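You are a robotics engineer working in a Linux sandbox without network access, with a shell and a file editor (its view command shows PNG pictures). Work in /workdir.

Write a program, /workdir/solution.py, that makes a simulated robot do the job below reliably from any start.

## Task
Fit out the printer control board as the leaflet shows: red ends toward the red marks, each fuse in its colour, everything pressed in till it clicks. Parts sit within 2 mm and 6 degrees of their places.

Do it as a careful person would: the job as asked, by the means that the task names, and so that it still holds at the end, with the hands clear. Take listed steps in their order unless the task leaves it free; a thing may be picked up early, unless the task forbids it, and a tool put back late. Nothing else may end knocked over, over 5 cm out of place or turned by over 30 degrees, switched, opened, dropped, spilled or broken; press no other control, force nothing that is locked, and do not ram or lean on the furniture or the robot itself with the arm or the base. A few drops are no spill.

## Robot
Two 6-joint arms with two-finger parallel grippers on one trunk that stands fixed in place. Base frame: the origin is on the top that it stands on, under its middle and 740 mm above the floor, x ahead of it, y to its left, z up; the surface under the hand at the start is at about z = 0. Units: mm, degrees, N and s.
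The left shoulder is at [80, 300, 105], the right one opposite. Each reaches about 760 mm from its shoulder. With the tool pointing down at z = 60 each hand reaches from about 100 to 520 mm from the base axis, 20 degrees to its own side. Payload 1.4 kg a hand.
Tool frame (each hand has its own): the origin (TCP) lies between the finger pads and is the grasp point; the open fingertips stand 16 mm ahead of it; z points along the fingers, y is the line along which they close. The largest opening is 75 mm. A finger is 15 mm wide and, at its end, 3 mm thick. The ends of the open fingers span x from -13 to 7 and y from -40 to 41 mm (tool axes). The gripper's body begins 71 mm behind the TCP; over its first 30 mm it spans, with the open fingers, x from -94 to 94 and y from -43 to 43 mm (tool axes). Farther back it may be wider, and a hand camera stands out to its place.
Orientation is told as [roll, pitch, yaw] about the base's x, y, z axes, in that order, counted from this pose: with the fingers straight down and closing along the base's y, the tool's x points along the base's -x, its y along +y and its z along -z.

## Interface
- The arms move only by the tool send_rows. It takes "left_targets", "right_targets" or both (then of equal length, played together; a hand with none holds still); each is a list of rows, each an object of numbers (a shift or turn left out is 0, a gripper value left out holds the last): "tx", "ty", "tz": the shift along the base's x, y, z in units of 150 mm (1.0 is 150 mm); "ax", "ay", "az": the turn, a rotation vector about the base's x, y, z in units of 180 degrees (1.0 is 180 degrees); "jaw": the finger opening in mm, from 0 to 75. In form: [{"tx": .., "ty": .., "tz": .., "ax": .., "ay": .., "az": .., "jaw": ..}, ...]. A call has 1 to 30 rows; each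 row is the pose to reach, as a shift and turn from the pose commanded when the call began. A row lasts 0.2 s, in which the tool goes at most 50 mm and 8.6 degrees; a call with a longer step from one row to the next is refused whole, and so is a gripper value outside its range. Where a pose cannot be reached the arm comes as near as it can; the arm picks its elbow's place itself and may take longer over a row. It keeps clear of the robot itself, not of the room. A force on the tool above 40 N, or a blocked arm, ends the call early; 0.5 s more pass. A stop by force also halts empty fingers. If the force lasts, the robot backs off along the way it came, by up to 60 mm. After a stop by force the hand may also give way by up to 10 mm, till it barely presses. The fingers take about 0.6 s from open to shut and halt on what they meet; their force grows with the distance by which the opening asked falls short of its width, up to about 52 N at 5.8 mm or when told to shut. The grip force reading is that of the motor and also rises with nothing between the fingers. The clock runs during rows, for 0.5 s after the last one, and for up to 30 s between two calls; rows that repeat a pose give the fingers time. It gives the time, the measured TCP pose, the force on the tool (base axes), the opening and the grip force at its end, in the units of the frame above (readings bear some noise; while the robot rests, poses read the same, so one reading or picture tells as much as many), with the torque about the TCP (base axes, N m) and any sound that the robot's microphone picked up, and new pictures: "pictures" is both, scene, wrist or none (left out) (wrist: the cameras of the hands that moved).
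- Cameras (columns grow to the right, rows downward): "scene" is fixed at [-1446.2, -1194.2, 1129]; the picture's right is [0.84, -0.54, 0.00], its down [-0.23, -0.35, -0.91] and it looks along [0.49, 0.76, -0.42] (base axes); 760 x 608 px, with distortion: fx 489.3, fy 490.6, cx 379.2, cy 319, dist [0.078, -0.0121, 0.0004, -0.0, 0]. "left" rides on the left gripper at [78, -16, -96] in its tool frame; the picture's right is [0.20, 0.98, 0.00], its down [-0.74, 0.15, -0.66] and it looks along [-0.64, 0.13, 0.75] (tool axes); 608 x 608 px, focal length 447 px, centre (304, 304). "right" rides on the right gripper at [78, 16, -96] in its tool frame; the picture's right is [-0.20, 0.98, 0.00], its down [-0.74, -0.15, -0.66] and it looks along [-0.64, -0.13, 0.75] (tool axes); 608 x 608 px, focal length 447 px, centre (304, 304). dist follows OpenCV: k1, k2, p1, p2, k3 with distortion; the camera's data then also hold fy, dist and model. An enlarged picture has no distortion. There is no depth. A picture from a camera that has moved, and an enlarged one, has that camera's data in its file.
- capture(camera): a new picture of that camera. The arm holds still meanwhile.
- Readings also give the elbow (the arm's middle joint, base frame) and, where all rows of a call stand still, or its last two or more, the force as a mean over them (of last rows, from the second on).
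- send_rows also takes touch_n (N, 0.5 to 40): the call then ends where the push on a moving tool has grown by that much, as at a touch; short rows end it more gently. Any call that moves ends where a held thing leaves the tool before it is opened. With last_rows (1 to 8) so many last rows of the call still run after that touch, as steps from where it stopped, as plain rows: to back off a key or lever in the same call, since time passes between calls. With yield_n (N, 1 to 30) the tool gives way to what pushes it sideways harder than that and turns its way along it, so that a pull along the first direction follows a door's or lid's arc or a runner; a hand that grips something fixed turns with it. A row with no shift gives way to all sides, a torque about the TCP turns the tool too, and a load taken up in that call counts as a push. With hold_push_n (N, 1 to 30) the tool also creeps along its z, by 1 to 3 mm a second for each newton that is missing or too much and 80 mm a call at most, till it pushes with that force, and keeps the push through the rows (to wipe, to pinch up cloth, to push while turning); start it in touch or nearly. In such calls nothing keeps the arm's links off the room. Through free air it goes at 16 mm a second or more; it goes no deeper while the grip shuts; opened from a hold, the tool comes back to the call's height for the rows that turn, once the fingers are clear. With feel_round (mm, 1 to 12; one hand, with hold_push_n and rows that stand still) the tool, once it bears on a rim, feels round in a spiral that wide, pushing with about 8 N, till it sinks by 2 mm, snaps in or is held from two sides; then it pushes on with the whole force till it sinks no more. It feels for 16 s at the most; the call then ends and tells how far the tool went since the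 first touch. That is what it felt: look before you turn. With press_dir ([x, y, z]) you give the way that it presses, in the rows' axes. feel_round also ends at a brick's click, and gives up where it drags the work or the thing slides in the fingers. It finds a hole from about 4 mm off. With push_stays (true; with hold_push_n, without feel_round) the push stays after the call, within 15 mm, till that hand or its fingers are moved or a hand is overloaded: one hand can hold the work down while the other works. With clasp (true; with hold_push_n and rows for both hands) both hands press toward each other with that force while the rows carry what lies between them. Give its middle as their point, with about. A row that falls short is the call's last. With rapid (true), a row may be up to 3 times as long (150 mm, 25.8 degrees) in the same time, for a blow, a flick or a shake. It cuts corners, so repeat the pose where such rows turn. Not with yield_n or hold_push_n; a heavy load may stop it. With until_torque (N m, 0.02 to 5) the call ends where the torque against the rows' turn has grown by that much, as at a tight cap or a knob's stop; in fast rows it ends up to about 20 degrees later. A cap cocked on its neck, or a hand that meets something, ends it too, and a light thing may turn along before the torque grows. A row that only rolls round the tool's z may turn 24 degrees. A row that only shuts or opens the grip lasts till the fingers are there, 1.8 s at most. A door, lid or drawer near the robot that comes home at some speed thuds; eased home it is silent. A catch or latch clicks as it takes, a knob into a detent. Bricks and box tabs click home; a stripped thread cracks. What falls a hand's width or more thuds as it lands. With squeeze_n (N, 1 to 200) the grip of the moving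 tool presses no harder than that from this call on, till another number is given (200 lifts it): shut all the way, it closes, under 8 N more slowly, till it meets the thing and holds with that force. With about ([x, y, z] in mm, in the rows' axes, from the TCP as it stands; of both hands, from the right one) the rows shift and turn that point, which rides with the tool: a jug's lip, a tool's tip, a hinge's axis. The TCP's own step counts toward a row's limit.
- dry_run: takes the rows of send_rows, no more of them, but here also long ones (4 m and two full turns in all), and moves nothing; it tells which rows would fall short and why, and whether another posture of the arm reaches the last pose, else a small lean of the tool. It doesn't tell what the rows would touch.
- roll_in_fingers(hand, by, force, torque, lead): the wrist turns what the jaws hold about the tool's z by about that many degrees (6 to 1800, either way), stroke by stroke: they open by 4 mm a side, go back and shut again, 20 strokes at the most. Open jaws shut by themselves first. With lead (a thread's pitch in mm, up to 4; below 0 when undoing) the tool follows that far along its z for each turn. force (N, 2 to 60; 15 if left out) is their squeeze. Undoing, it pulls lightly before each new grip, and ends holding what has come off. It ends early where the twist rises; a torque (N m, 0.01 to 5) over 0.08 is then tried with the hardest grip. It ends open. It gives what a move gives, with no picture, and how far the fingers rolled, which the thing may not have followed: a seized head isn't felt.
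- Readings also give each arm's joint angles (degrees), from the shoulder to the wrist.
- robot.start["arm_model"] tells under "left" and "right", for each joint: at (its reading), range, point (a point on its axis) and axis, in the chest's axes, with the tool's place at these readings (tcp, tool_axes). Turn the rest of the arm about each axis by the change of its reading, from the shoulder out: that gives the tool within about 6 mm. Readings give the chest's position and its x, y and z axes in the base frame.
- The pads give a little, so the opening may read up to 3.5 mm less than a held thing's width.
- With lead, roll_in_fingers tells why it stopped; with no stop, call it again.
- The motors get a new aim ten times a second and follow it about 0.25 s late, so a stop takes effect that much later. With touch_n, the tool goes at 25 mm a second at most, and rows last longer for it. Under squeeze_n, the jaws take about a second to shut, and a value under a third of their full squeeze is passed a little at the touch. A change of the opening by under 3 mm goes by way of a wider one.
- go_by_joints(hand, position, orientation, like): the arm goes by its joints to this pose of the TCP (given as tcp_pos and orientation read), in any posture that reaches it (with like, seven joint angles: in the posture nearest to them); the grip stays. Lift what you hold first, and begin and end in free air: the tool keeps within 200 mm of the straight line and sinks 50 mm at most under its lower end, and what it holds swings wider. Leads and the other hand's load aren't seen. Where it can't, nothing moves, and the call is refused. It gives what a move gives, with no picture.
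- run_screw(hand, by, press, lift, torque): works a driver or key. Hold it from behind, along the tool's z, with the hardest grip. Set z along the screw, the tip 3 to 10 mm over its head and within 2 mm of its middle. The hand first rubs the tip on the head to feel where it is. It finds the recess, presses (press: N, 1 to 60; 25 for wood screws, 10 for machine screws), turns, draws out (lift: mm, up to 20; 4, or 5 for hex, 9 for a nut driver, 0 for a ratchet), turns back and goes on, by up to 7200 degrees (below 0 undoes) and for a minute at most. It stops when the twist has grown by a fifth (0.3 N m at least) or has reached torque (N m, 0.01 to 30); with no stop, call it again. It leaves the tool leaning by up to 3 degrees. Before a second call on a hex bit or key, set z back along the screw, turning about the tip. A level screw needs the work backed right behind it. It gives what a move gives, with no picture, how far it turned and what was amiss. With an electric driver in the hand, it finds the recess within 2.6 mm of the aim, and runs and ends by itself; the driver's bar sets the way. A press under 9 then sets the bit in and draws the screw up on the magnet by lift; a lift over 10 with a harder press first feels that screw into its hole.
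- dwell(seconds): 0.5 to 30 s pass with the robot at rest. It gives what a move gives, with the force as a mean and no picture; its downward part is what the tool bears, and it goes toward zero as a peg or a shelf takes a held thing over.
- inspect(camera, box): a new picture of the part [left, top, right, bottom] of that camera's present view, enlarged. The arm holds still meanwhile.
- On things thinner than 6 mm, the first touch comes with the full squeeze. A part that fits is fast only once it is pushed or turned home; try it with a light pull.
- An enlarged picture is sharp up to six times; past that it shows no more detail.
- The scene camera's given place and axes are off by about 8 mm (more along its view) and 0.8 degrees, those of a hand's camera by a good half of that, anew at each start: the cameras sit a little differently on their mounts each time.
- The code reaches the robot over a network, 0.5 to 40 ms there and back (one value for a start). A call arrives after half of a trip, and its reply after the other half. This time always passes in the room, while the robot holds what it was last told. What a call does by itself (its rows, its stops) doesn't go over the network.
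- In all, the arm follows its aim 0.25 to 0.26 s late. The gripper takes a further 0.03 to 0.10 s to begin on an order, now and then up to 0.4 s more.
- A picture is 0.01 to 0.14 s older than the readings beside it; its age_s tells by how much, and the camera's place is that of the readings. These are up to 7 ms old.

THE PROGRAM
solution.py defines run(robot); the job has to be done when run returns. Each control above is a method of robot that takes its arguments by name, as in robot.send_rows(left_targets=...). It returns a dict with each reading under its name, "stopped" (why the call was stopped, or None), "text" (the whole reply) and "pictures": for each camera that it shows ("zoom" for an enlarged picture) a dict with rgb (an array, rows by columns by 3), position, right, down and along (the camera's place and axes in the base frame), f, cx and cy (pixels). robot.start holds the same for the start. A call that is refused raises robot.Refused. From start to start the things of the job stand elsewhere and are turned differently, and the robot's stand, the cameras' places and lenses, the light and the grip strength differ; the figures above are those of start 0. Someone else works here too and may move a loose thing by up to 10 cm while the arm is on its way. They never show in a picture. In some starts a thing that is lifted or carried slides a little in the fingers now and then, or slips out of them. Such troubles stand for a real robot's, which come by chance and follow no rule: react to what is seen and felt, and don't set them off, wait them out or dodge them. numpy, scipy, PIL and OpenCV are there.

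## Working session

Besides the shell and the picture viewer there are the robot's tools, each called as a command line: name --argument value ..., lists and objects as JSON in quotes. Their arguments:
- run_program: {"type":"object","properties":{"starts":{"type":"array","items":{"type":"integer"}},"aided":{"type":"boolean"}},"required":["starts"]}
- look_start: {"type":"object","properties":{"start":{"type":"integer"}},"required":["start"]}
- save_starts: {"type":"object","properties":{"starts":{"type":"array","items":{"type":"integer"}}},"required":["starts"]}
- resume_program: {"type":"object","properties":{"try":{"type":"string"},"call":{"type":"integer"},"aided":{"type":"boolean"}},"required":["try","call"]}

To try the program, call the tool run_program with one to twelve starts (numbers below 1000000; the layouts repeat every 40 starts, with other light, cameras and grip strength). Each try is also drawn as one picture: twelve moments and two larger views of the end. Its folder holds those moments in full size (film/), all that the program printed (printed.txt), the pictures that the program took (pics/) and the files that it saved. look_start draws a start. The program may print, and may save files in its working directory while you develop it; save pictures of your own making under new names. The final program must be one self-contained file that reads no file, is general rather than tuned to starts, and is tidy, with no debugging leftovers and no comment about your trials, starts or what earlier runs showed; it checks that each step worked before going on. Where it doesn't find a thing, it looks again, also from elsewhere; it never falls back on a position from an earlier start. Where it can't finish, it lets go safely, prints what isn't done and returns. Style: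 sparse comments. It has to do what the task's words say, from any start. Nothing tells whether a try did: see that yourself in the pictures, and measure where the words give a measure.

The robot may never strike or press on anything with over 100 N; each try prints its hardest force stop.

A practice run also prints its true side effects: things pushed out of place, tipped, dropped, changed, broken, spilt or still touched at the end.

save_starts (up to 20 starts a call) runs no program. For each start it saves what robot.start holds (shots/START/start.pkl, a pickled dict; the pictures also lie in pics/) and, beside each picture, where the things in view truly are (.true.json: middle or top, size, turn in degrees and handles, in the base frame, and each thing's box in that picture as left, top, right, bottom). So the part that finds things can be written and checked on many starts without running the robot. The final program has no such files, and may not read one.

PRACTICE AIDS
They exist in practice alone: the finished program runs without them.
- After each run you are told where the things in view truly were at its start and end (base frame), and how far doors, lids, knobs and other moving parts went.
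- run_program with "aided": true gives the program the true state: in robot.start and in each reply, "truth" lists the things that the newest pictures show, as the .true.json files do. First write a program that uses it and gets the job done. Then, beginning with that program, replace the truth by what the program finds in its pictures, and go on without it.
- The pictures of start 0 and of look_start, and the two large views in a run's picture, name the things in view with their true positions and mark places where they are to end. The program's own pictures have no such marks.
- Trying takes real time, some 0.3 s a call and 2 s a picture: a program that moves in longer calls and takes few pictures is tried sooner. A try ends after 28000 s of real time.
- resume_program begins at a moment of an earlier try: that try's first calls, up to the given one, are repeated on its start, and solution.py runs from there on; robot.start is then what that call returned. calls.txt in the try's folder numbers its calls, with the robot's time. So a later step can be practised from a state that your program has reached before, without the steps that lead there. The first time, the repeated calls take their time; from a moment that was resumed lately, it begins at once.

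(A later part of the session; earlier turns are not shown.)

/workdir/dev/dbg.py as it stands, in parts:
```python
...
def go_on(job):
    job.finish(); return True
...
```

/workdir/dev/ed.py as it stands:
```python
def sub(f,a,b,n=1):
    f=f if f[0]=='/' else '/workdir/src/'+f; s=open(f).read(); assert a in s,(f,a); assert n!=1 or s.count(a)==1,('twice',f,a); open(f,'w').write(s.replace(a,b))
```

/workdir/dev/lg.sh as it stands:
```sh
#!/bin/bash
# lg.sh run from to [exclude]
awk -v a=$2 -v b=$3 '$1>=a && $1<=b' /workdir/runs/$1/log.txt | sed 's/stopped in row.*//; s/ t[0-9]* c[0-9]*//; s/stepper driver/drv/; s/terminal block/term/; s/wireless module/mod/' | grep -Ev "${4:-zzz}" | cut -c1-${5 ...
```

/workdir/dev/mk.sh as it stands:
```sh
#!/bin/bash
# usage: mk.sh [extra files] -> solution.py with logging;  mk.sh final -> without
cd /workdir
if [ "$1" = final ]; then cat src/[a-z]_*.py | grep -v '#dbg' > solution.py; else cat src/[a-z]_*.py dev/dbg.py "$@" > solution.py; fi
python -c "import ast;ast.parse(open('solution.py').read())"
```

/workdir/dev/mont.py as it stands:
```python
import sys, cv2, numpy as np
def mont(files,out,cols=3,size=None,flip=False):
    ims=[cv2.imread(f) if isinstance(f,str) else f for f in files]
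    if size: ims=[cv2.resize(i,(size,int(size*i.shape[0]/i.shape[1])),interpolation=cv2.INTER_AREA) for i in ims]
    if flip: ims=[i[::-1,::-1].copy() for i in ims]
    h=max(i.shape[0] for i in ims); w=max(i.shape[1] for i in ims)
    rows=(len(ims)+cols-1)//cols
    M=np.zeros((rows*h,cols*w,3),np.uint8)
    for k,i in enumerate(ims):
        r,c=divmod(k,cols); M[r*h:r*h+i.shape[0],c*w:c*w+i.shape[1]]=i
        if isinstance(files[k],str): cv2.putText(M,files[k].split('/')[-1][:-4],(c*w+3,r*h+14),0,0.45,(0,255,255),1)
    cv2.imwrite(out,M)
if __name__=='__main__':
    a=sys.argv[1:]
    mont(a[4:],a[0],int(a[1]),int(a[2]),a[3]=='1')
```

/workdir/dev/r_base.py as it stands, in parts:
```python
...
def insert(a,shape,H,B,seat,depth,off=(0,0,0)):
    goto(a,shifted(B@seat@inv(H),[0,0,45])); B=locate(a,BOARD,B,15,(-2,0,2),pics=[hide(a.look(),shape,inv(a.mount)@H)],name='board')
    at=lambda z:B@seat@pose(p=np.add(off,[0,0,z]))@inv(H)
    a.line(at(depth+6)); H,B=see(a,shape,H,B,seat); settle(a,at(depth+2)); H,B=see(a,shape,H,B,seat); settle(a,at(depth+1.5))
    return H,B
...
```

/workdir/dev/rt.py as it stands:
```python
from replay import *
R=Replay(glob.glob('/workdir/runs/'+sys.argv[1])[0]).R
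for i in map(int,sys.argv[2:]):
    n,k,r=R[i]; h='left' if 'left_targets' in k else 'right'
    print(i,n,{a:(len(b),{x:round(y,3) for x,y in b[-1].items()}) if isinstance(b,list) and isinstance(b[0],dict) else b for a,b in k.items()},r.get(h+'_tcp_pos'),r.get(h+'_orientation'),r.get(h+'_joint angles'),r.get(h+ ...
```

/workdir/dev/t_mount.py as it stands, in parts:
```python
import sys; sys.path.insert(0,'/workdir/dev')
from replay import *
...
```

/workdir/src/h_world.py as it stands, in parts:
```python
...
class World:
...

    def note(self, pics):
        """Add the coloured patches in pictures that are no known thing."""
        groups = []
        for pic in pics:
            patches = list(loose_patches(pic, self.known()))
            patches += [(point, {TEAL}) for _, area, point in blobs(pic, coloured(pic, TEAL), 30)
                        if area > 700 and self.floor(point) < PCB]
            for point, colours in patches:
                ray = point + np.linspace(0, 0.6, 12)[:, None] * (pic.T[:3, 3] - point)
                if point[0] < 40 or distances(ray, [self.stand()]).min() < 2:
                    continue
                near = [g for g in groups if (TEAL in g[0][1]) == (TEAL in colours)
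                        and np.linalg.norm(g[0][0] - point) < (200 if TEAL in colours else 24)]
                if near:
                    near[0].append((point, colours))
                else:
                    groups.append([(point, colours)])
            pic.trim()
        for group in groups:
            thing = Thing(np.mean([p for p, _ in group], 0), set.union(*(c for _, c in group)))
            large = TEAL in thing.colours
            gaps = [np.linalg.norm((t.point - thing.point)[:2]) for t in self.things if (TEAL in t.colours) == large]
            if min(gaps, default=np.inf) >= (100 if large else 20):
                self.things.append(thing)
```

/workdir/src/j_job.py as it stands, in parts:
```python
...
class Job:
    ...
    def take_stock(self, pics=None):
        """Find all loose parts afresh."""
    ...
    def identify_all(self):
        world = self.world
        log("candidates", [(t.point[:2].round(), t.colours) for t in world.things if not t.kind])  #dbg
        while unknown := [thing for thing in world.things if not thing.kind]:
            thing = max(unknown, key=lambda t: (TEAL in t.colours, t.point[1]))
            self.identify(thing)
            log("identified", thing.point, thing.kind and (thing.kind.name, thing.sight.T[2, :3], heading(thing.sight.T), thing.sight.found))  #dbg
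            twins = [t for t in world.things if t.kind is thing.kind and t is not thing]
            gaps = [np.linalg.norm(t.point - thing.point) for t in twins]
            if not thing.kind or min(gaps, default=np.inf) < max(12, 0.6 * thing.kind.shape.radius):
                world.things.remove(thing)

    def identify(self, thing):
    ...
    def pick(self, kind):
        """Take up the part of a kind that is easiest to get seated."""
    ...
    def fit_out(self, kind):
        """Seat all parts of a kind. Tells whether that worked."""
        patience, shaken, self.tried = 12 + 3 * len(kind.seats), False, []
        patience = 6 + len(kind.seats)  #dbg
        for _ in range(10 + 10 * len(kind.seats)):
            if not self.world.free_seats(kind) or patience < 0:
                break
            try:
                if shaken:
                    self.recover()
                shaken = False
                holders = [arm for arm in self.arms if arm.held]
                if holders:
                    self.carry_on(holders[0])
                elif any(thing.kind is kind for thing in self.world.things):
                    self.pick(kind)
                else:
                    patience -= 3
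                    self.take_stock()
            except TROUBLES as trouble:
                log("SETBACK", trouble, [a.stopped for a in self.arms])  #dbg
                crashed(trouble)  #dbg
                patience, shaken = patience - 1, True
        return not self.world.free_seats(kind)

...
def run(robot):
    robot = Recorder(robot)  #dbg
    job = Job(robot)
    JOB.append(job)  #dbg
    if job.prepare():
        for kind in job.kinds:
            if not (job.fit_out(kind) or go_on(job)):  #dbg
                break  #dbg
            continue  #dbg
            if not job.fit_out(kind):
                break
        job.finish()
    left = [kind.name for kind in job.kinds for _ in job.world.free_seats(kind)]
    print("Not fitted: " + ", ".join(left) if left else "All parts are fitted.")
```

View /tmp/m.png

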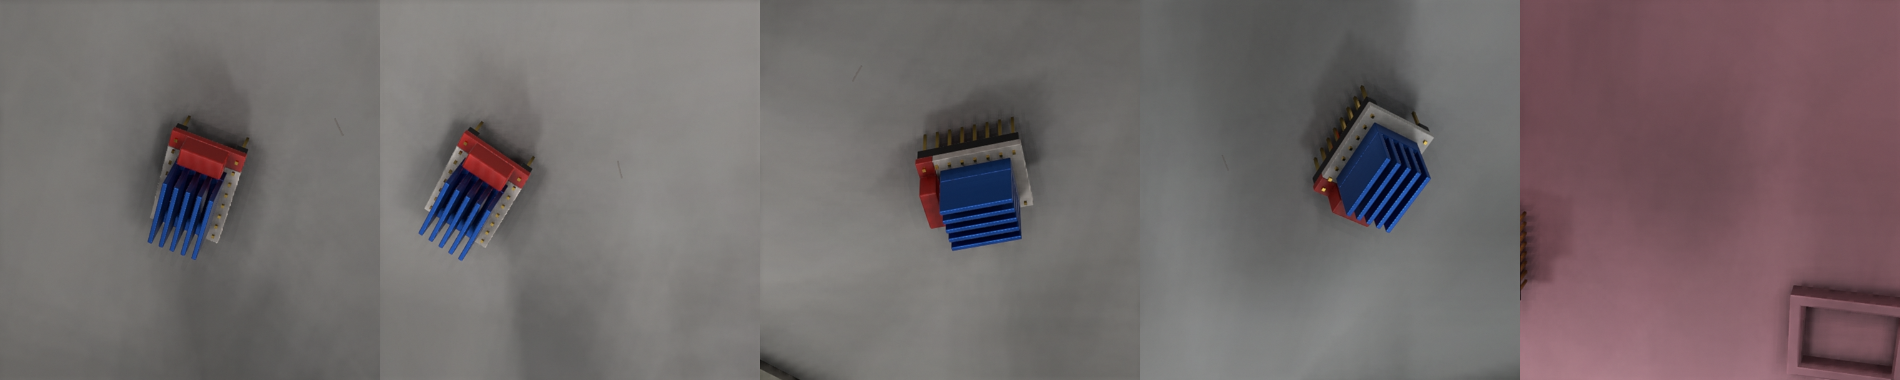

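```bash
cd /workdir; dev/lg.sh 045_start255 108 122 'zzz' 170; python3 dev/rt.py 045_start255 115 116 117 118 119 | cut -c1-700; echo; dev/lg.sh 045_start261 556 600 'board \[' 150; python3 dev/rt.py 045_start261 568 569 | cut -c1-600
```

```text
108 follow drv [ 2.3 0.8 1.9 0.2 0.2 -0.4] 0.96 0.59 0.96
110 follow drv [-0.1 -0.1 -0.6 0.1 -0.1 -0. ] 0.96 0.59 0.96
116 follow drv [-1. -0.4 -0.3 -0. -0.1 0. ] 0.95 0.56 0.95
116 down [-0.2 -0.9 0.4] None
117 ! () 
117 grasp drv 9.20 10.30 [-1.7 -0.2 -0.4 -0.2 -0.5 0. ]
120 hold drv 9.20 [ 2.4 -0.6 -0.3 -0.4 -5.4 0.2] 0.95
120 STEP seat right 2.56 [33. 22. 42.1]
122 hold drv 9.20 [-0.1 -0. 0.1 0.1 -0.3 -0.1] 0.93
115 send_rows {'right_targets': (4, {'tx': 0.005, 'ty': 0.007, 'tz': -0.106, 'ax': 0.0, 'ay': -0.0, 'az': -0.001}), 'touch_n': 10} [229.0, 159.7, 33.4] [2.0, -24.9, 35.2] [71.3, 38.8, 0.0, 74.0, 45.5, 102.7, 33.2] [0.6, -0.8, 2.1] | 
116 inspect {'camera': 'right', 'box': [243, 187, 363, 307]} None None None None | 5.07 times; it has an f, cx and cy of its own
117 send_rows {'right_targets': (1, {'tx': 0.0, 'ty': 0.0, 'tz': 0.0, 'ax': 0.0, 'ay': 0.0, 'az': 0.0, 'jaw': 0.0})} [229.4, 160.8, 34.7] [2.0, -25.3, 35.2] [71.4, 38.7, 0.0, 73.9, 45.4, 103.0, 33.2] [1.6, 4.3, 2.8] | stops so far: 1, the hardest at 40 N / stopped in row 1 (right hand): the force on the tool passed its limit at 40 N (the readings are from after the stop); the commanded pose is now the measured one
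118 send_rows {'right_targets': (1, {'tx': -0.001, 'ty': -0.003, 'tz': 0.102, 'ax': 0.0, 'ay': -0.0, 'az': 0.0})} [228.5, 158.5, 47.2] [1.8, -25.1, 35.3] [71.4, 38.0, 0.0, 72.1, 48.1, 102.9, 33.2] [0.8, 0.4, -3.0] | stops so far: 1, the hardest at 40 N
119 send_rows {'right_targets': (3, {'tx': -0.088, 'ty': -0.068, 'tz': 0.424, 'ax': 0.002, 'ay': -0.001, 'az': -0.002})} [215.8, 149.5, 110.6] [2.0, -24.9, 35.5] [72.5, 34.6, 0.0, 63.2, 60.7, 103.1, 34.1] [0.3, 0.0, -1.9] | stops so far: 1, the hardest at 40 N

557 confirm [-0. -0.2 0.2 -0.4 0.5 -0.4] 0.70
557 PICK fan bridge [ 309.4 -231.4 28.8] right 0 44 0.00 [-0. -0. -1.]
559 follow fan bridge [ 3.7 1.7 -4.6 -0.5 0.1 0.2] 0.94 0.75 0.94
561 follow fan bridge [ 0.5 0.2 -0.3 0.2 -0.1 0. ] 0.93 0.72 0.93
564 follow fan bridge [-0.5 0.1 0.4 -0.1 -0. 0.1] 0.89 0.75 0.89
564 down [0.8 0.8 0.9] None
565 grasp fan bridge 43.60 44 [0.7 0.9 0.9 0.1 0.1 0.1]
568 hold fan bridge 24.90 [-0.1 -3.8 -0.1 -2.5 0.7 0.7] 0.38
568 STEP seat right 0.00 [ 0. 22. 39.6]
569 ! () 
569 SETBACK the arm was stopped on its way (None 
577 candidates (([ 309. -227.] {4}) ([ 220. -105.] {1}) ([ 205. -199.] {1}) ([ 201. -253.] {1}) ([ 196. -304.] {1}) ([ 105. -729.] {1}))
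579 recognise [ 324.6 -237.3 30. ] (fan bridge 0.87)
579 identified [ 324.4 -230.9 29.4] (fan bridge [-0. -0. 1.] 88.96 0.87)
579 identified [ 220.3 -105.2 12. ] None
579 identified [ 205.3 -198.8 12. ] None
579 identified [ 201.3 -253.2 12. ] None
579 identified [ 196. -304. 12.] None
579 identified [ 105. -728.6 12. ] None
579 PICK fan bridge [ 324.4 -230.9 29.4] right 0 44 0.00 [ 0. -0. -1.]
582 follow fan bridge [ 1. 4. -5.4 0.8 -0.2 0.1] 0.95 0.73 0.95
584 follow fan bridge [ 0.3 0.8 -0.1 0.4 -0.2 0.1] 0.94 0.72 0.94
588 follow fan bridge [ 0.1 -0.1 0.3 -0. -0. 0. ] 0.89 0.73 0.89
588 down [-0.2 -0.2 0.3] None
589 grasp fan bridge 43.40 44 [0.5 0.1 1. 0.3 0. 0. ]
592 hold fan bridge 43.40 [-0.2 -0.1 0.3 0.1 0. 0.1] 0.85
592 STEP seat right 0.00 [ 0. 22. 39.6]
595 hold fan bridge 43.40 [-0.1 0.1 0.2 -0.4 -0.1 -0.1] 0.85
599 hold fan bridge 43.40 [-0. -0. 0. 0.1 -0. -0. ] 0.83
600 aim [-0. -0.4 -0.5 0.1 0. -0.1]
568 capture {'camera': 'right'} None None None None | taken
569 send_rows {'right_targets': (30, {'tx': 0.263, 'ty': 1.738, 'tz': 0.147, 'ax': 0.042, 'ay': 0.002, 'az': -0.775})} [313.5, -233.6, 106.8] [0.0, -1.2, -95.1] [6.0, -4.3, 0.0, 112.7, 71.8, 91.2, 101.1] [2.8, 0.4, 1.6] | stopped in row 1 (right hand): the held thing left the tool; the commanded pose is now the measured one
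```

```bash
cd /workdir; python3 - <<'E'
import sys; sys.path.insert(0,'/workdir/dev')
from ed import sub
sub('j_job.py','''            twins = [t for t in world.things if t.kind is thing.kind and t is not thing]
            gaps = [np.linalg.norm(t.point - thing.point) for t in twins]
            if not thing.kind or min(gaps, default=np.inf) < max(12, 0.6 * thing.kind.shape.radius):
                world.things.remove(thing)
''','''            world.sift(thing)
''')
sub('h_world.py','''    def note(self, pics):
''','''    def sift(self, thing):
        """Drop a thing that wasn't recognised or is known already, or the less likely of two in one place."""
        dropped = [] if thing.kind else [thing]
        for other in [t for t in self.things if thing.kind and t.kind and t is not thing]:
            apart, weaker = np.linalg.norm(other.point - thing.point), min(other, thing, key=lambda t: t.sight.found)
            if other.kind is thing.kind and apart < max(12, 0.6 * thing.kind.shape.radius):
                dropped.append(thing)
            elif apart < 18 and weaker.sight.found < 0.72:
                dropped.append(weaker)
        self.things = [t for t in self.things if t not in dropped]

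    def note(self, pics):
''')
sub('j_job.py','''        patience, shaken, self.tried = 12 + 3 * len(kind.seats), False, []
        patience = 6 + len(kind.seats)  #dbg
''','''        patience, setbacks, shaken, self.tried = 15 + 3 * len(kind.seats), 0, False, []
''')
sub('j_job.py','''                elif any(thing.kind is kind for thing in self.world.things):
                    self.pick(kind)
                else:
                    patience -= 3
                    self.take_stock()
''','''                elif setbacks < 5 and any(thing.kind is kind for thing in self.world.things):
                    self.pick(kind)
                else:
                    patience, setbacks = patience - 3, 0
                    self.take_stock()
''')
sub('j_job.py','''                patience, shaken = patience - 1, True
''','''                patience, setbacks, shaken = patience - 1, setbacks + 1, True
''')
sub('j_job.py','''        for _ in range(10 + 10 * len(kind.seats)):
''','''        for _ in range(25 + 10 * len(kind.seats)):
''')
sub('j_job.py','''            if not (job.fit_out(kind) or go_on(job)):  #dbg
                break  #dbg
            continue  #dbg
''','')
E
dev/mk.sh; cat src/i_plan.py
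```

```text
# ---------------------------------------------------------------- planning

RANDOM = np.random.default_rng(0)
PARK = np.array([-35.0, -25, 100, 80, 90, 0])
LEANS = np.array([rot(lean * rot(way * Z) @ X) @ rot(yaw * Z) @ DOWN for lean in (0, 14, 28, 42)
                  for way in range(0, 360, 45 if lean else 360) for yaw in range(0, 360, 15)])


def raised(T, height):
    return shifted(T, height * Z)


def eased(arm, T):
    """The pose, leant toward or away from the arm's base as little as it takes to be in reach."""
    axis = np.cross(unit(T[:3, 3] - arm.base), Z)
    options = np.array([turned(T, rot(axis * lean), T[:3, 3]) for lean in sorted(range(-30, 50, 2), key=abs)])
    return options[np.minimum(arm.solve(options)[1], 2).argmax()]


def body(arm, q):
    """The solids of an arm at some joint readings."""
    T, places = links(arm.side, q + arm.offsets)
    solids = hand_solids(T, arm.opening, arm.opening)
    for a, b in zip(places, places[1:]):
        solids.append(block((-45, -45, -45), (45, 45, np.linalg.norm(b - a) + 45)) @ inv(pose(turn_onto(Z, b - a), a)))
    return solids


def room(arm, q, solids, opening):
    """The clearance of an arm and what it holds, for rows of joint readings."""
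    T, places = links(arm.side, q + arm.offsets)
    load = np.zeros((0, 5))
    if arm.held:
        shape = arm.held.kind.shape
        grid = itertools.product(*(np.linspace(a, b, int((b - a) / 25) + 2) for a, b in zip(shape.low, shape.high)))
        load = np.array([[*apply(arm.held.T, p), 0, 0] for p in grid])
    return clearance(np.hstack([hand_spheres(T, opening, load), link_spheres(places)]), solids)


def detours(arm, q):
    """Postures by way of which an arm may leave another one, or come to it."""
    T = arm.tool(q)
    back = T @ pose(p=-70 * Z)
    options = [arm.solve(eased(arm, P)) for P in (raised(T, 50), raised(T, 110), back, raised(back, 80))]
    return [np.r_[np.clip(q[0], -60, 25), PARK[1:5], q[5]]] + [k for k, margin in options if margin > 0]


def find_way(arm, start, goal, solids, opening):
    """The stops on a way by the joints to a goal, and how much clearance it lacks."""
    ends = np.array([start, goal])
    tips, free, least = arm.tool(ends)[:, :3, 3], room(arm, ends, solids, opening), min(*arm.margin(ends), 0)

    def lack(a, b):
        q = np.linspace(a, b, int(np.abs(b - a).max() / 3) + 2)
        away = np.linalg.norm(arm.tool(q)[:, None, :3, 3] - tips, axis=2)
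        wanted = np.minimum((free + 0.15 * away).min(1), 20) - 1.5
        return max((wanted - room(arm, q, solids, opening)).max(), 2 * (least - arm.margin(q).min()), 0)

    spare = np.repeat(ends, 60, 0) + RANDOM.normal(0, 25, (120, 6))
    spare = spare[(arm.margin(spare) > 5) & (room(arm, spare, solids, opening) > 35)]
    knots = np.vstack([ends] + [detours(arm, q) for q in ends] + [RANDOM.permutation(spare)[:16]])
    cost, lacks = 30 + np.abs(knots[:, None] - knots).max(2), {}
    cost[:, len(knots) - len(spare[:16]):] += 150
    while True:
        before, way = dijkstra(cost, indices=0, return_predecessors=True)[1], [1]
        while way[0]:
            way.insert(0, before[way[0]])
        legs = list(zip(way, way[1:]))
        if all(leg in lacks for leg in legs):
            return knots[way[1:]], max(map(lacks.get, legs))
        for i, j in set(legs) - set(lacks):
            lacks[i, j] = lack(knots[i], knots[j])
            cost[i, j] += 100 * lacks[i, j]


def viewpoints(arm, point, distance, solids, spare=20):
    """Joint readings from which the camera has a clear view of a point, and the ways in which it then looks."""
    T = pose(LEANS, point - LEANS @ apply(arm.mount, distance * unit(np.array([0, -0.28, 1]))))
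    q, margin = arm.solve(T)
    eyes = (T @ arm.mount)[:, :3, 3]
    ok = (margin > 5) & (q[:, 1] > -50) & (q[:, 2] < 145) & (eyes[:, 2] - point[2] > 0.7 * distance)
    q, eyes = q[ok], eyes[ok]
    line = point + np.linspace(30 / distance, 1, 12)[:, None] * (eyes - point)[:, None]
    screens = np.array(solids)[distances(point, solids)[:, 0] > 0]
    ok = (room(arm, q, solids, 75) > spare) & (clearance(np.dstack([line, np.full(line.shape[:2], 6)]), screens) > 0)
    return q[ok], unit(point - eyes[ok])


def strain(arm, T, opening, stroke, solids, slack=0.0, pinch=False):
    """The cost of tool poses that are entered by a stroke from above; infinite if out of reach or blocked.

    The tips may stop short by a slack. For a pinch, nothing may lie between the fingers either."""
    cost = np.full(len(T), np.inf)
    k = np.flatnonzero((T[:, 2, 2] < -0.6) & (np.abs(T[:, 2, 1]) < 0.65))
    q, margin = arm.solve(T[k])
    margin = np.minimum(margin, arm.solve(raised(T[k], stroke))[1])
    ok = margin > 1.5
    k, q, margin = k[ok], q[ok], margin[ok]
    hand = hand_spheres(raised(T, np.reshape(slack, (-1, 1)))[k], opening[k], BETWEEN[:None if pinch else 0])
    spheres = np.hstack([hand, link_spheres(links(arm.side, q)[1])])
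    free = clearance(spheres, solids, 5)
    cramped = 5 * ramp(clearance(spheres[:, spheres[0, :, 3] > 10] if len(k) else spheres, TRUNK, 24), 24, 10)
    cramped += 3 * ramp(q[:, 2], 138, 152) + ramp(margin, 10, 1.5) + ramp(free, 2.5, 0)
    cost[k] = np.where(free > 0, cramped + 3 * T[k, 2, 1] ** 2, np.inf)
    return cost


def screened(arm, T, point, solids):
    """For tool poses, the cost of having a point hidden from the camera."""
    far = np.arange(8, 110, 4)
    line = point + unit((T @ arm.mount)[:, None, :3, 3] - point) * far[:, None]
    spheres = np.dstack([line, np.broadcast_to(5 * ramp(far, 25, 45), line.shape[:2])])
    return sum(2.5 * (clearance(part, solids, 1) < 0) for part in (spheres[:, far < 30], spheres[:, far > 30]))


def picking(arms, kind, T, solids):
    """The cost of taking a part up, by arm and grip."""
    tools, point = T @ kind.grips, apply(T, kind.shape.centre)
    return np.array([strain(arm, tools, kind.gapes, 14, solids, 2.5 * kind.shallow, not kind.large)
                     + kind.costs + screened(arm, tools, point, solids) for arm in arms])


def dragging(arms, thing, solids):
    """How to drag a part to where it can be gripped: arm, tool pose, opening and shift; or None.

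    A flat part is dragged under the shut fingertips, any other one between them at whatever angle."""
    kind, point = thing.kind, thing.point
    corners = apply(thing.sight.T, kind.shape.corners).reshape(-1, 3)
    low, high = corners[:, 2].min(), corners[:, 2].max()
    if high - low < 9:
        tip = apply(thing.sight.T, [0, 0, 11.5]) + 2 * Z
        opening, dislike = np.zeros(len(LEANS)), 8 * (1 + LEANS[:, 2, 2])
    else:
        tip = point + (high - 9 - point[2]) * Z
        body = corners[corners[:, 2] > tip[2] - 5]
        opening = 2 * np.abs((body - tip) @ LEANS[:, :, 1].T).max(0) + 8
        dislike = 20 * LEANS[:, 2, 1] ** 2 + opening / 8
    T = pose(LEANS, tip - 16 * LEANS[:, :, 2])
    start = dislike + [strain(arm, T, opening, 14, solids, 2, True) + screened(arm, T, point, solids) for arm in arms]
    outline, options = np.c_[corners[:, :2], np.full(len(corners), low + 5)], []
    for shift in (rot(way * Z) @ X * far for way in range(0, 360, 20) for far in (24, 50)):
        swept = np.vstack([outline + unit(shift) * far for far in np.arange(12, np.linalg.norm(shift) + 5, 4)])
        if distances(swept, solids).min() > 0:
            whole, part = (picking(arms, kind, shifted(thing.sight.T, shift * s), solids).min() for s in (1, 0.6))
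            cost = whole + min(part, 8) / 2 + np.linalg.norm(shift) / 40
            for a, arm in enumerate(arms):
                k = np.argsort(start[a])[:30]
                total = cost + start[a, k] + strain(arm, shifted(T[k], shift), opening[k], 14, solids, 2)
                options.append((total.min(), arm, T[k[total.argmin()]], opening[k[total.argmin()]], shift))
    best = min(options, key=lambda option: option[0], default=[np.inf])
    return best[1:] if np.isfinite(best[0]) else None


def free_spots(world, solids):
    """Clear places on the mat or in a tray, those between the arms first."""
    grid = itertools.product(range(140, 460, 20), range(-340, 341, 20))
    points = np.array([[x, y, world.floor(np.array([x, y, 0.0]))] for x, y in grid])
    points = points[points[:, 2] < PCB]
    ring = np.array([[r * np.cos(a), r * np.sin(a), 4] for r in (8, 19, 30) for a in np.radians(range(0, 360, 30))])
    flat = distances(points[:, None] + ring, solids).min(0).reshape(len(points), -1).min(1) > 2
    points = points[flat]
    merit = np.minimum(distances(points + 45 * Z, solids).min(0), 45)
    merit = merit - 0.05 * np.hypot(points[:, 0] - 280, points[:, 1])
    spots = []
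    for point in points[np.argsort(-merit)]:
        if len(spots) < 12 and all(np.linalg.norm(point - other) > 75 for other in spots):
            spots.append(point)
    return spots


class Routes:
    """For each arm and grip of a part, the cost of getting it seated and the next step on that way.

    The steps are to seat it, to pass it to the other hand, or to put it down for a new grip. A part
    that is in the hand adds its true grip, last in the row; the steps that failed with it cost more."""

    def __init__(self, world, arms, kind, solids, held=None, failed=()):
        self.world, self.arms, self.kind, self.solids, self.held, self.failed = world, arms, kind, solids, held, failed
        rows = [*range(len(kind.grips)), *([held.grip] if held else [])]
        self.grips, self.widths, self.gapes = kind.grips[rows], kind.widths[rows], kind.gapes[rows]
        self.costs, self.shallow = kind.costs[rows], kind.shallow[rows]
        if held:
            self.grips[-1] = inv(held.T)
        self.value = np.full((2, len(self.grips)), np.inf)
        self.steps = np.empty(self.value.shape, object)
        unsteady = 12 * self.shallow + 6 * (self.grips[:, 2, 2] > -0.77)
        for seat in (seat @ turn for seat in world.free_seats(kind) for turn in kind.turns):
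            tools, point = world.board @ seat @ self.grips, (world.board @ seat)[:3, 3]
            cost = [strain(arm, tools, self.gapes - 3, kind.depth + 5, solids)
                    + 8 * ramp(unit((tools @ arm.mount)[:, :3, 3] - point)[:, 2], 0.6, 0.3) for arm in arms]
            self.offer("seat", cost + self.costs + unsteady, lambda a, g: seat)

    def offer(self, step, cost, target):
        cost[:, -1] += self.failed.count(step) * (3 + RANDOM.random())
        for a, g in zip(*np.nonzero(cost < self.value)):
            self.value[a, g], self.steps[a, g] = cost[a, g], (step, target(a, g))

    @cached_property
    def stations(self):
        """Poses in which the part could be put down, and the cost of each arm and grip there."""
        kind, places, costs = self.kind, [], []
        for spot in free_spots(self.world, self.solids):
            T = np.array([resting(kind.shape, down, yaw, spot[2], spot)
                          for down in kind.rests for yaw in range(0, 360, 30)])
            if kind.large:
                line = np.c_[np.linspace(-90, 90, 10), np.zeros(10), np.full(10, 32)]
                T = T[clearance(np.array([np.c_[apply(P, line), np.full(10, 30)] for P in T]), self.solids) > 0]
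            tools, n = (T[:, None] @ self.grips).reshape(-1, 4, 4), len(T)
            cost = [strain(arm, tools, np.tile(self.gapes, n), 14, self.solids, 2.5 * np.tile(self.shallow, n))
                    for arm in self.arms]
            places += list(T)
            costs.append(np.reshape(cost, (2, n, len(self.grips))))
        return places, costs

    def by_table(self):
        places, costs = self.stations
        if places:
            costs = np.concatenate(costs, 1) + (np.array(places)[:, 2, 2] < 0.9)[:, None]
            again = (costs + (self.costs + self.value)[:, None])[..., :len(self.kind.grips)].min((0, 2))
            total = costs + again[:, None] + 4
            total += self.failed.count("put") * RANDOM.random(len(places))[:, None]
            self.offer("put", total.min(1), lambda a, g: places[total[a, :, g].argmin()])

    def by_hand(self):
        passes = self.kind.passes
        if self.held:
            passes = np.vstack([passes, self.kind.passing(self.grips[-1], self.widths[-1])])
        total = passes * (1 + self.failed.count("pass")) + self.value[::-1, None, :passes.shape[1]] + 5
        total += self.failed.count("pass") * RANDOM.random(passes.shape[1])
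        self.offer("pass", total.min(2), lambda a, g: total[a, g].argmin())

    def best(self, start):
        """The index of the cheapest whole way, given the costs of starting by arm and grip; or None."""
        for widen, enough in ((self.by_table, 4.5), (self.by_hand, 6.5), (self.by_table, 10), (self.by_hand, 12)):
            if (start + self.value).min() < enough:
                break
            widen()
        total = start + self.value
        return np.unravel_index(total.argmin(), total.shape) if np.isfinite(total.min()) else None


def lodging(world, arm, solids):
    """A pose in which the part in a hand can be let go, however it then falls; or None."""
    shape, options = arm.held.kind.shape, []
    for spot in free_spots(world, solids):
        T = pose(LEANS, spot) @ arm.held.T
        T = shifted(T, (spot - T[:, :3, :3] @ shape.centre - T[:, :3, 3]) * [1, 1, 0])
        T = raised(T, spot[2] - (shape.corners.reshape(-1, 3) @ T[:, 2, :3].T + T[:, 2, 3]).min(0)[:, None])
        tools = T @ inv(arm.held.T)
        cost = strain(arm, tools, np.full(len(T), arm.opening + 9), 14, solids, 3) - 3 * np.abs(T[:, 2, :3]).max(1)
        k = np.argsort(cost)[:40]
        cost = cost[k] + 9 * (room(arm, arm.solve(raised(tools[k], 3))[0], solids, arm.opening) < 0)
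        options.append((cost.min(), T[k[cost.argmin()]]))
    cost, T = min(options, key=lambda option: option[0], default=(np.inf, None))
    return T if np.isfinite(cost) else None


def meeting(world, giver, given, taker, taken, solids):
    """A pose of a part in the air at which two arms can both hold it by their grips; or None."""
    F = pose(Rotation.random(40000, RANDOM).as_matrix(), RANDOM.uniform([200, -200, 80], [420, 200, 240], (40000, 3)))
    F = F[((F @ given)[:, 2, 2] < 0.3) & ((F @ taken)[:, 2, 2] < 0.3)]
    hands, back = ((giver, given), (taker, taken)), pose(p=-50 * Z)
    margin = np.min([arm.solve(F @ grip @ step)[1] for arm, grip in hands for step in (np.eye(4), back)], 0)
    over = (np.abs(apply(inv(world.board), F[:, :3, 3])[:, :2]) < [125, 75]).all(1)
    merit = np.minimum(margin, 25) - 0.1 * F[:, 2, 3] - 8 * over
    options = []
    for k in [k for k in np.argsort(-merit) if margin[k] > 4][:400]:
        pair = [(arm, arm.solve(np.array([F[k] @ grip, F[k] @ grip @ back]))[0]) for arm, grip in hands]
        a, b = (link_spheres(links(arm.side, q[:1])[1])[0, :, :3] for arm, q in pair)
        apart = np.linalg.norm(a[:, None] - b, axis=2).min()
        if apart > 150 and min(room(arm, q, solids, 35).min() for arm, q in pair) > 25:
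            ways = [find_way(arm, PARK, q[1], solids + body(other, p[0]), 35)
                    for (arm, q), (other, p) in (pair, pair[::-1])]
            options.append((max(lack for _, lack in ways), k))
            if options[-1][0] < 1 or len(options) > 20:
                break
    lack, k = min(options, default=(np.inf, 0))
    log("meeting", len(options), lack, F[k, :3, 3])  #dbg
    return F[k] if lack < 12 else None
```

```bash
cd /workdir; for a in "045_start252 172 186" "045_start255 226 240" "045_start271 346 362" "045_start276 440 455" "045_start254 380 397" "045_start261 360 400"; do echo "== $a"; dev/lg.sh $a 'board \[|tray' 150; done; cd runs;  python3 ../dev/mont.py /tmp/m.png 5 340 0 045_start252/o0179_follow.jpg 045_start255/o0231_follow.jpg 045_start271/o0352_follow.jpg 045_start276/o0446_follow.jpg 045_start254/o0387_follow.jpg
```

```text
== 045_start252 172 186
172 recognise [ 98.7 -480.2 12. ] (term 0.93)
172 identified [ 98.1 -479.2 11.7] (term [-0. 0. 1.] 94.90 0.93)
174 identified [ 102.7 -756.9 12. ] None
174 PICK drv [295.5 120.6 11.1] left 1 10.30 0.00 [-0. 0. -1.]
177 follow drv [-1.2 0.1 -1.7 0.1 -0.4 -0.1] 0.97 0.63 0.97
179 follow drv [-0. -0. 0. 0. -0. -0.] 0.00 -0.47 0.00
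179 SETBACK the drv is no longer as it was (None None)
== 045_start255 226 240
227 confirm [ 0. -0.3 0.5 0.7 0.1 0.4] 0.83
227 PICK drv [178.7 290.5 11.2] left 12 10.30 0.58 [-0.5 -0.3 -0.8]
229 follow drv [-0.5 -1.1 2.3 -0.3 0.1 0.1] 0.97 0.73 0.97
231 follow drv [ 0. -0. 0. 0. -0. -0.] 0.00 -0.47 0.00
231 SETBACK the drv is no longer as it was (None None)
== 045_start271 346 362
347 PICK red fuse [318.1 -20.2 1.6] right 164 19.10 0.19 [ 0.2 0.1 -1. ]
350 follow red fuse [ 0.2 0.8 -7. 3.8 -3.9 0.3] 0.97 0.82 0.97
352 follow red fuse [0. 0. 0. 0. 0. 0.] 0.00 -0.38 0.00
352 SETBACK the red fuse is no longer as it was (None None)
360 candidates (([325. -17.] {1}) ([410. -39.] {1}))
362 identified [324.5 -17.4 10. ] None
== 045_start276 440 455
441 confirm [ 0. -0.1 0. -0.4 -0.3 -0.2] 0.66
441 PICK term [ 474.1 -149.2 11.6] right 9 13.10 0.26 [ 0.4 -0.1 -0.9]
444 follow term [ 1.7 -3.4 -1.8 0. -0.4 -0.3] 0.95 0.72 0.95
446 follow term [ 0.2 0. 0.5 0. -0. -0. ] 0.03 -0.79 0.03
446 SETBACK the term is no longer as it was (None None)
454 candidates (([ 475. -153.] {3}) ([476. -96.] {3}))
== 045_start254 380 397
381 let go 15.40 [ 0.6 -0.7 -0.1]
384 confirm [-0.1 0.2 0.5 -0.4 0.1 -0.2] 0.83
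384 DRAG blue fuse [ 214.7 -131. 7.7] right [-0. -0.2 -1. ] 30.38 [ 4.2 23.6 0. ]
387 follow blue fuse [-3.8 -1. -1.5 1.2 1.1 1.5] 0.59 0.79 0.59
387 SETBACK the blue fuse is no longer as it was (None None)
394 candidates (([ 212. -133.] {2}))
397 recognise [ 218.9 -129.4 10. ] (blue fuse 0.89)
397 identified [ 212.4 -133.1 2.7] (blue fuse [-1. -0.1 0.1] -10.46 0.89)
397 DRAG blue fuse [ 212.4 -133.1 2.7] left [ 0. 0. -1.] 0.00 [ 4.2 23.6 0. ]
== 045_start261 360 400
361 confirm [-0.1 0. 0.1 0. 0.2 -0.5] 0.76
361 PICK red fuse [ 236.2 -121.1 8.4] right 182 19.10 1.29 [ 0. 0.1 -1. ]
363 follow red fuse [ 1.3 -1.6 1.2 0.8 -0. 0.9] 0.96 0.84 0.96
365 follow red fuse [ 0.4 -1.9 -0.7 -0. 0.4 0.1] 0.95 0.81 0.95
369 follow red fuse [0.3 0.5 0.3 0.1 0.2 0. ] 0.94 0.82 0.94
369 down [-0. 0.4 -5.5] 
370 grasp red fuse 0.00 19.10 [ 0. 1.2 -5. -0.4 0.5 -0.3]
371 SETBACK the fingers missed the red fuse (None None)
380 candidates (([ 233. -121.] {1}))
382 recognise [ 236.2 -122.9 16. ] (red fuse 0.77)
382 identified [ 233.9 -122.4 8.4] (red fuse [-1. 0. 0.] -90.34 0.77)
382 PICK red fuse [ 233.9 -122.4 8.4] right 170 19.10 1.56 [-0.2 -0.4 -0.9]
385 follow red fuse [ 2.8 0.8 1.5 0.1 -2.4 -0.3] 0.88 0.78 0.88
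387 follow red fuse [-0.6 -1. -0.1 -0.2 -0.6 -0.1] 0.91 0.83 0.91
390 SETBACK the fingers didn't get round the part (None 
399 candidates (([ 233. -124.] {1}))
```

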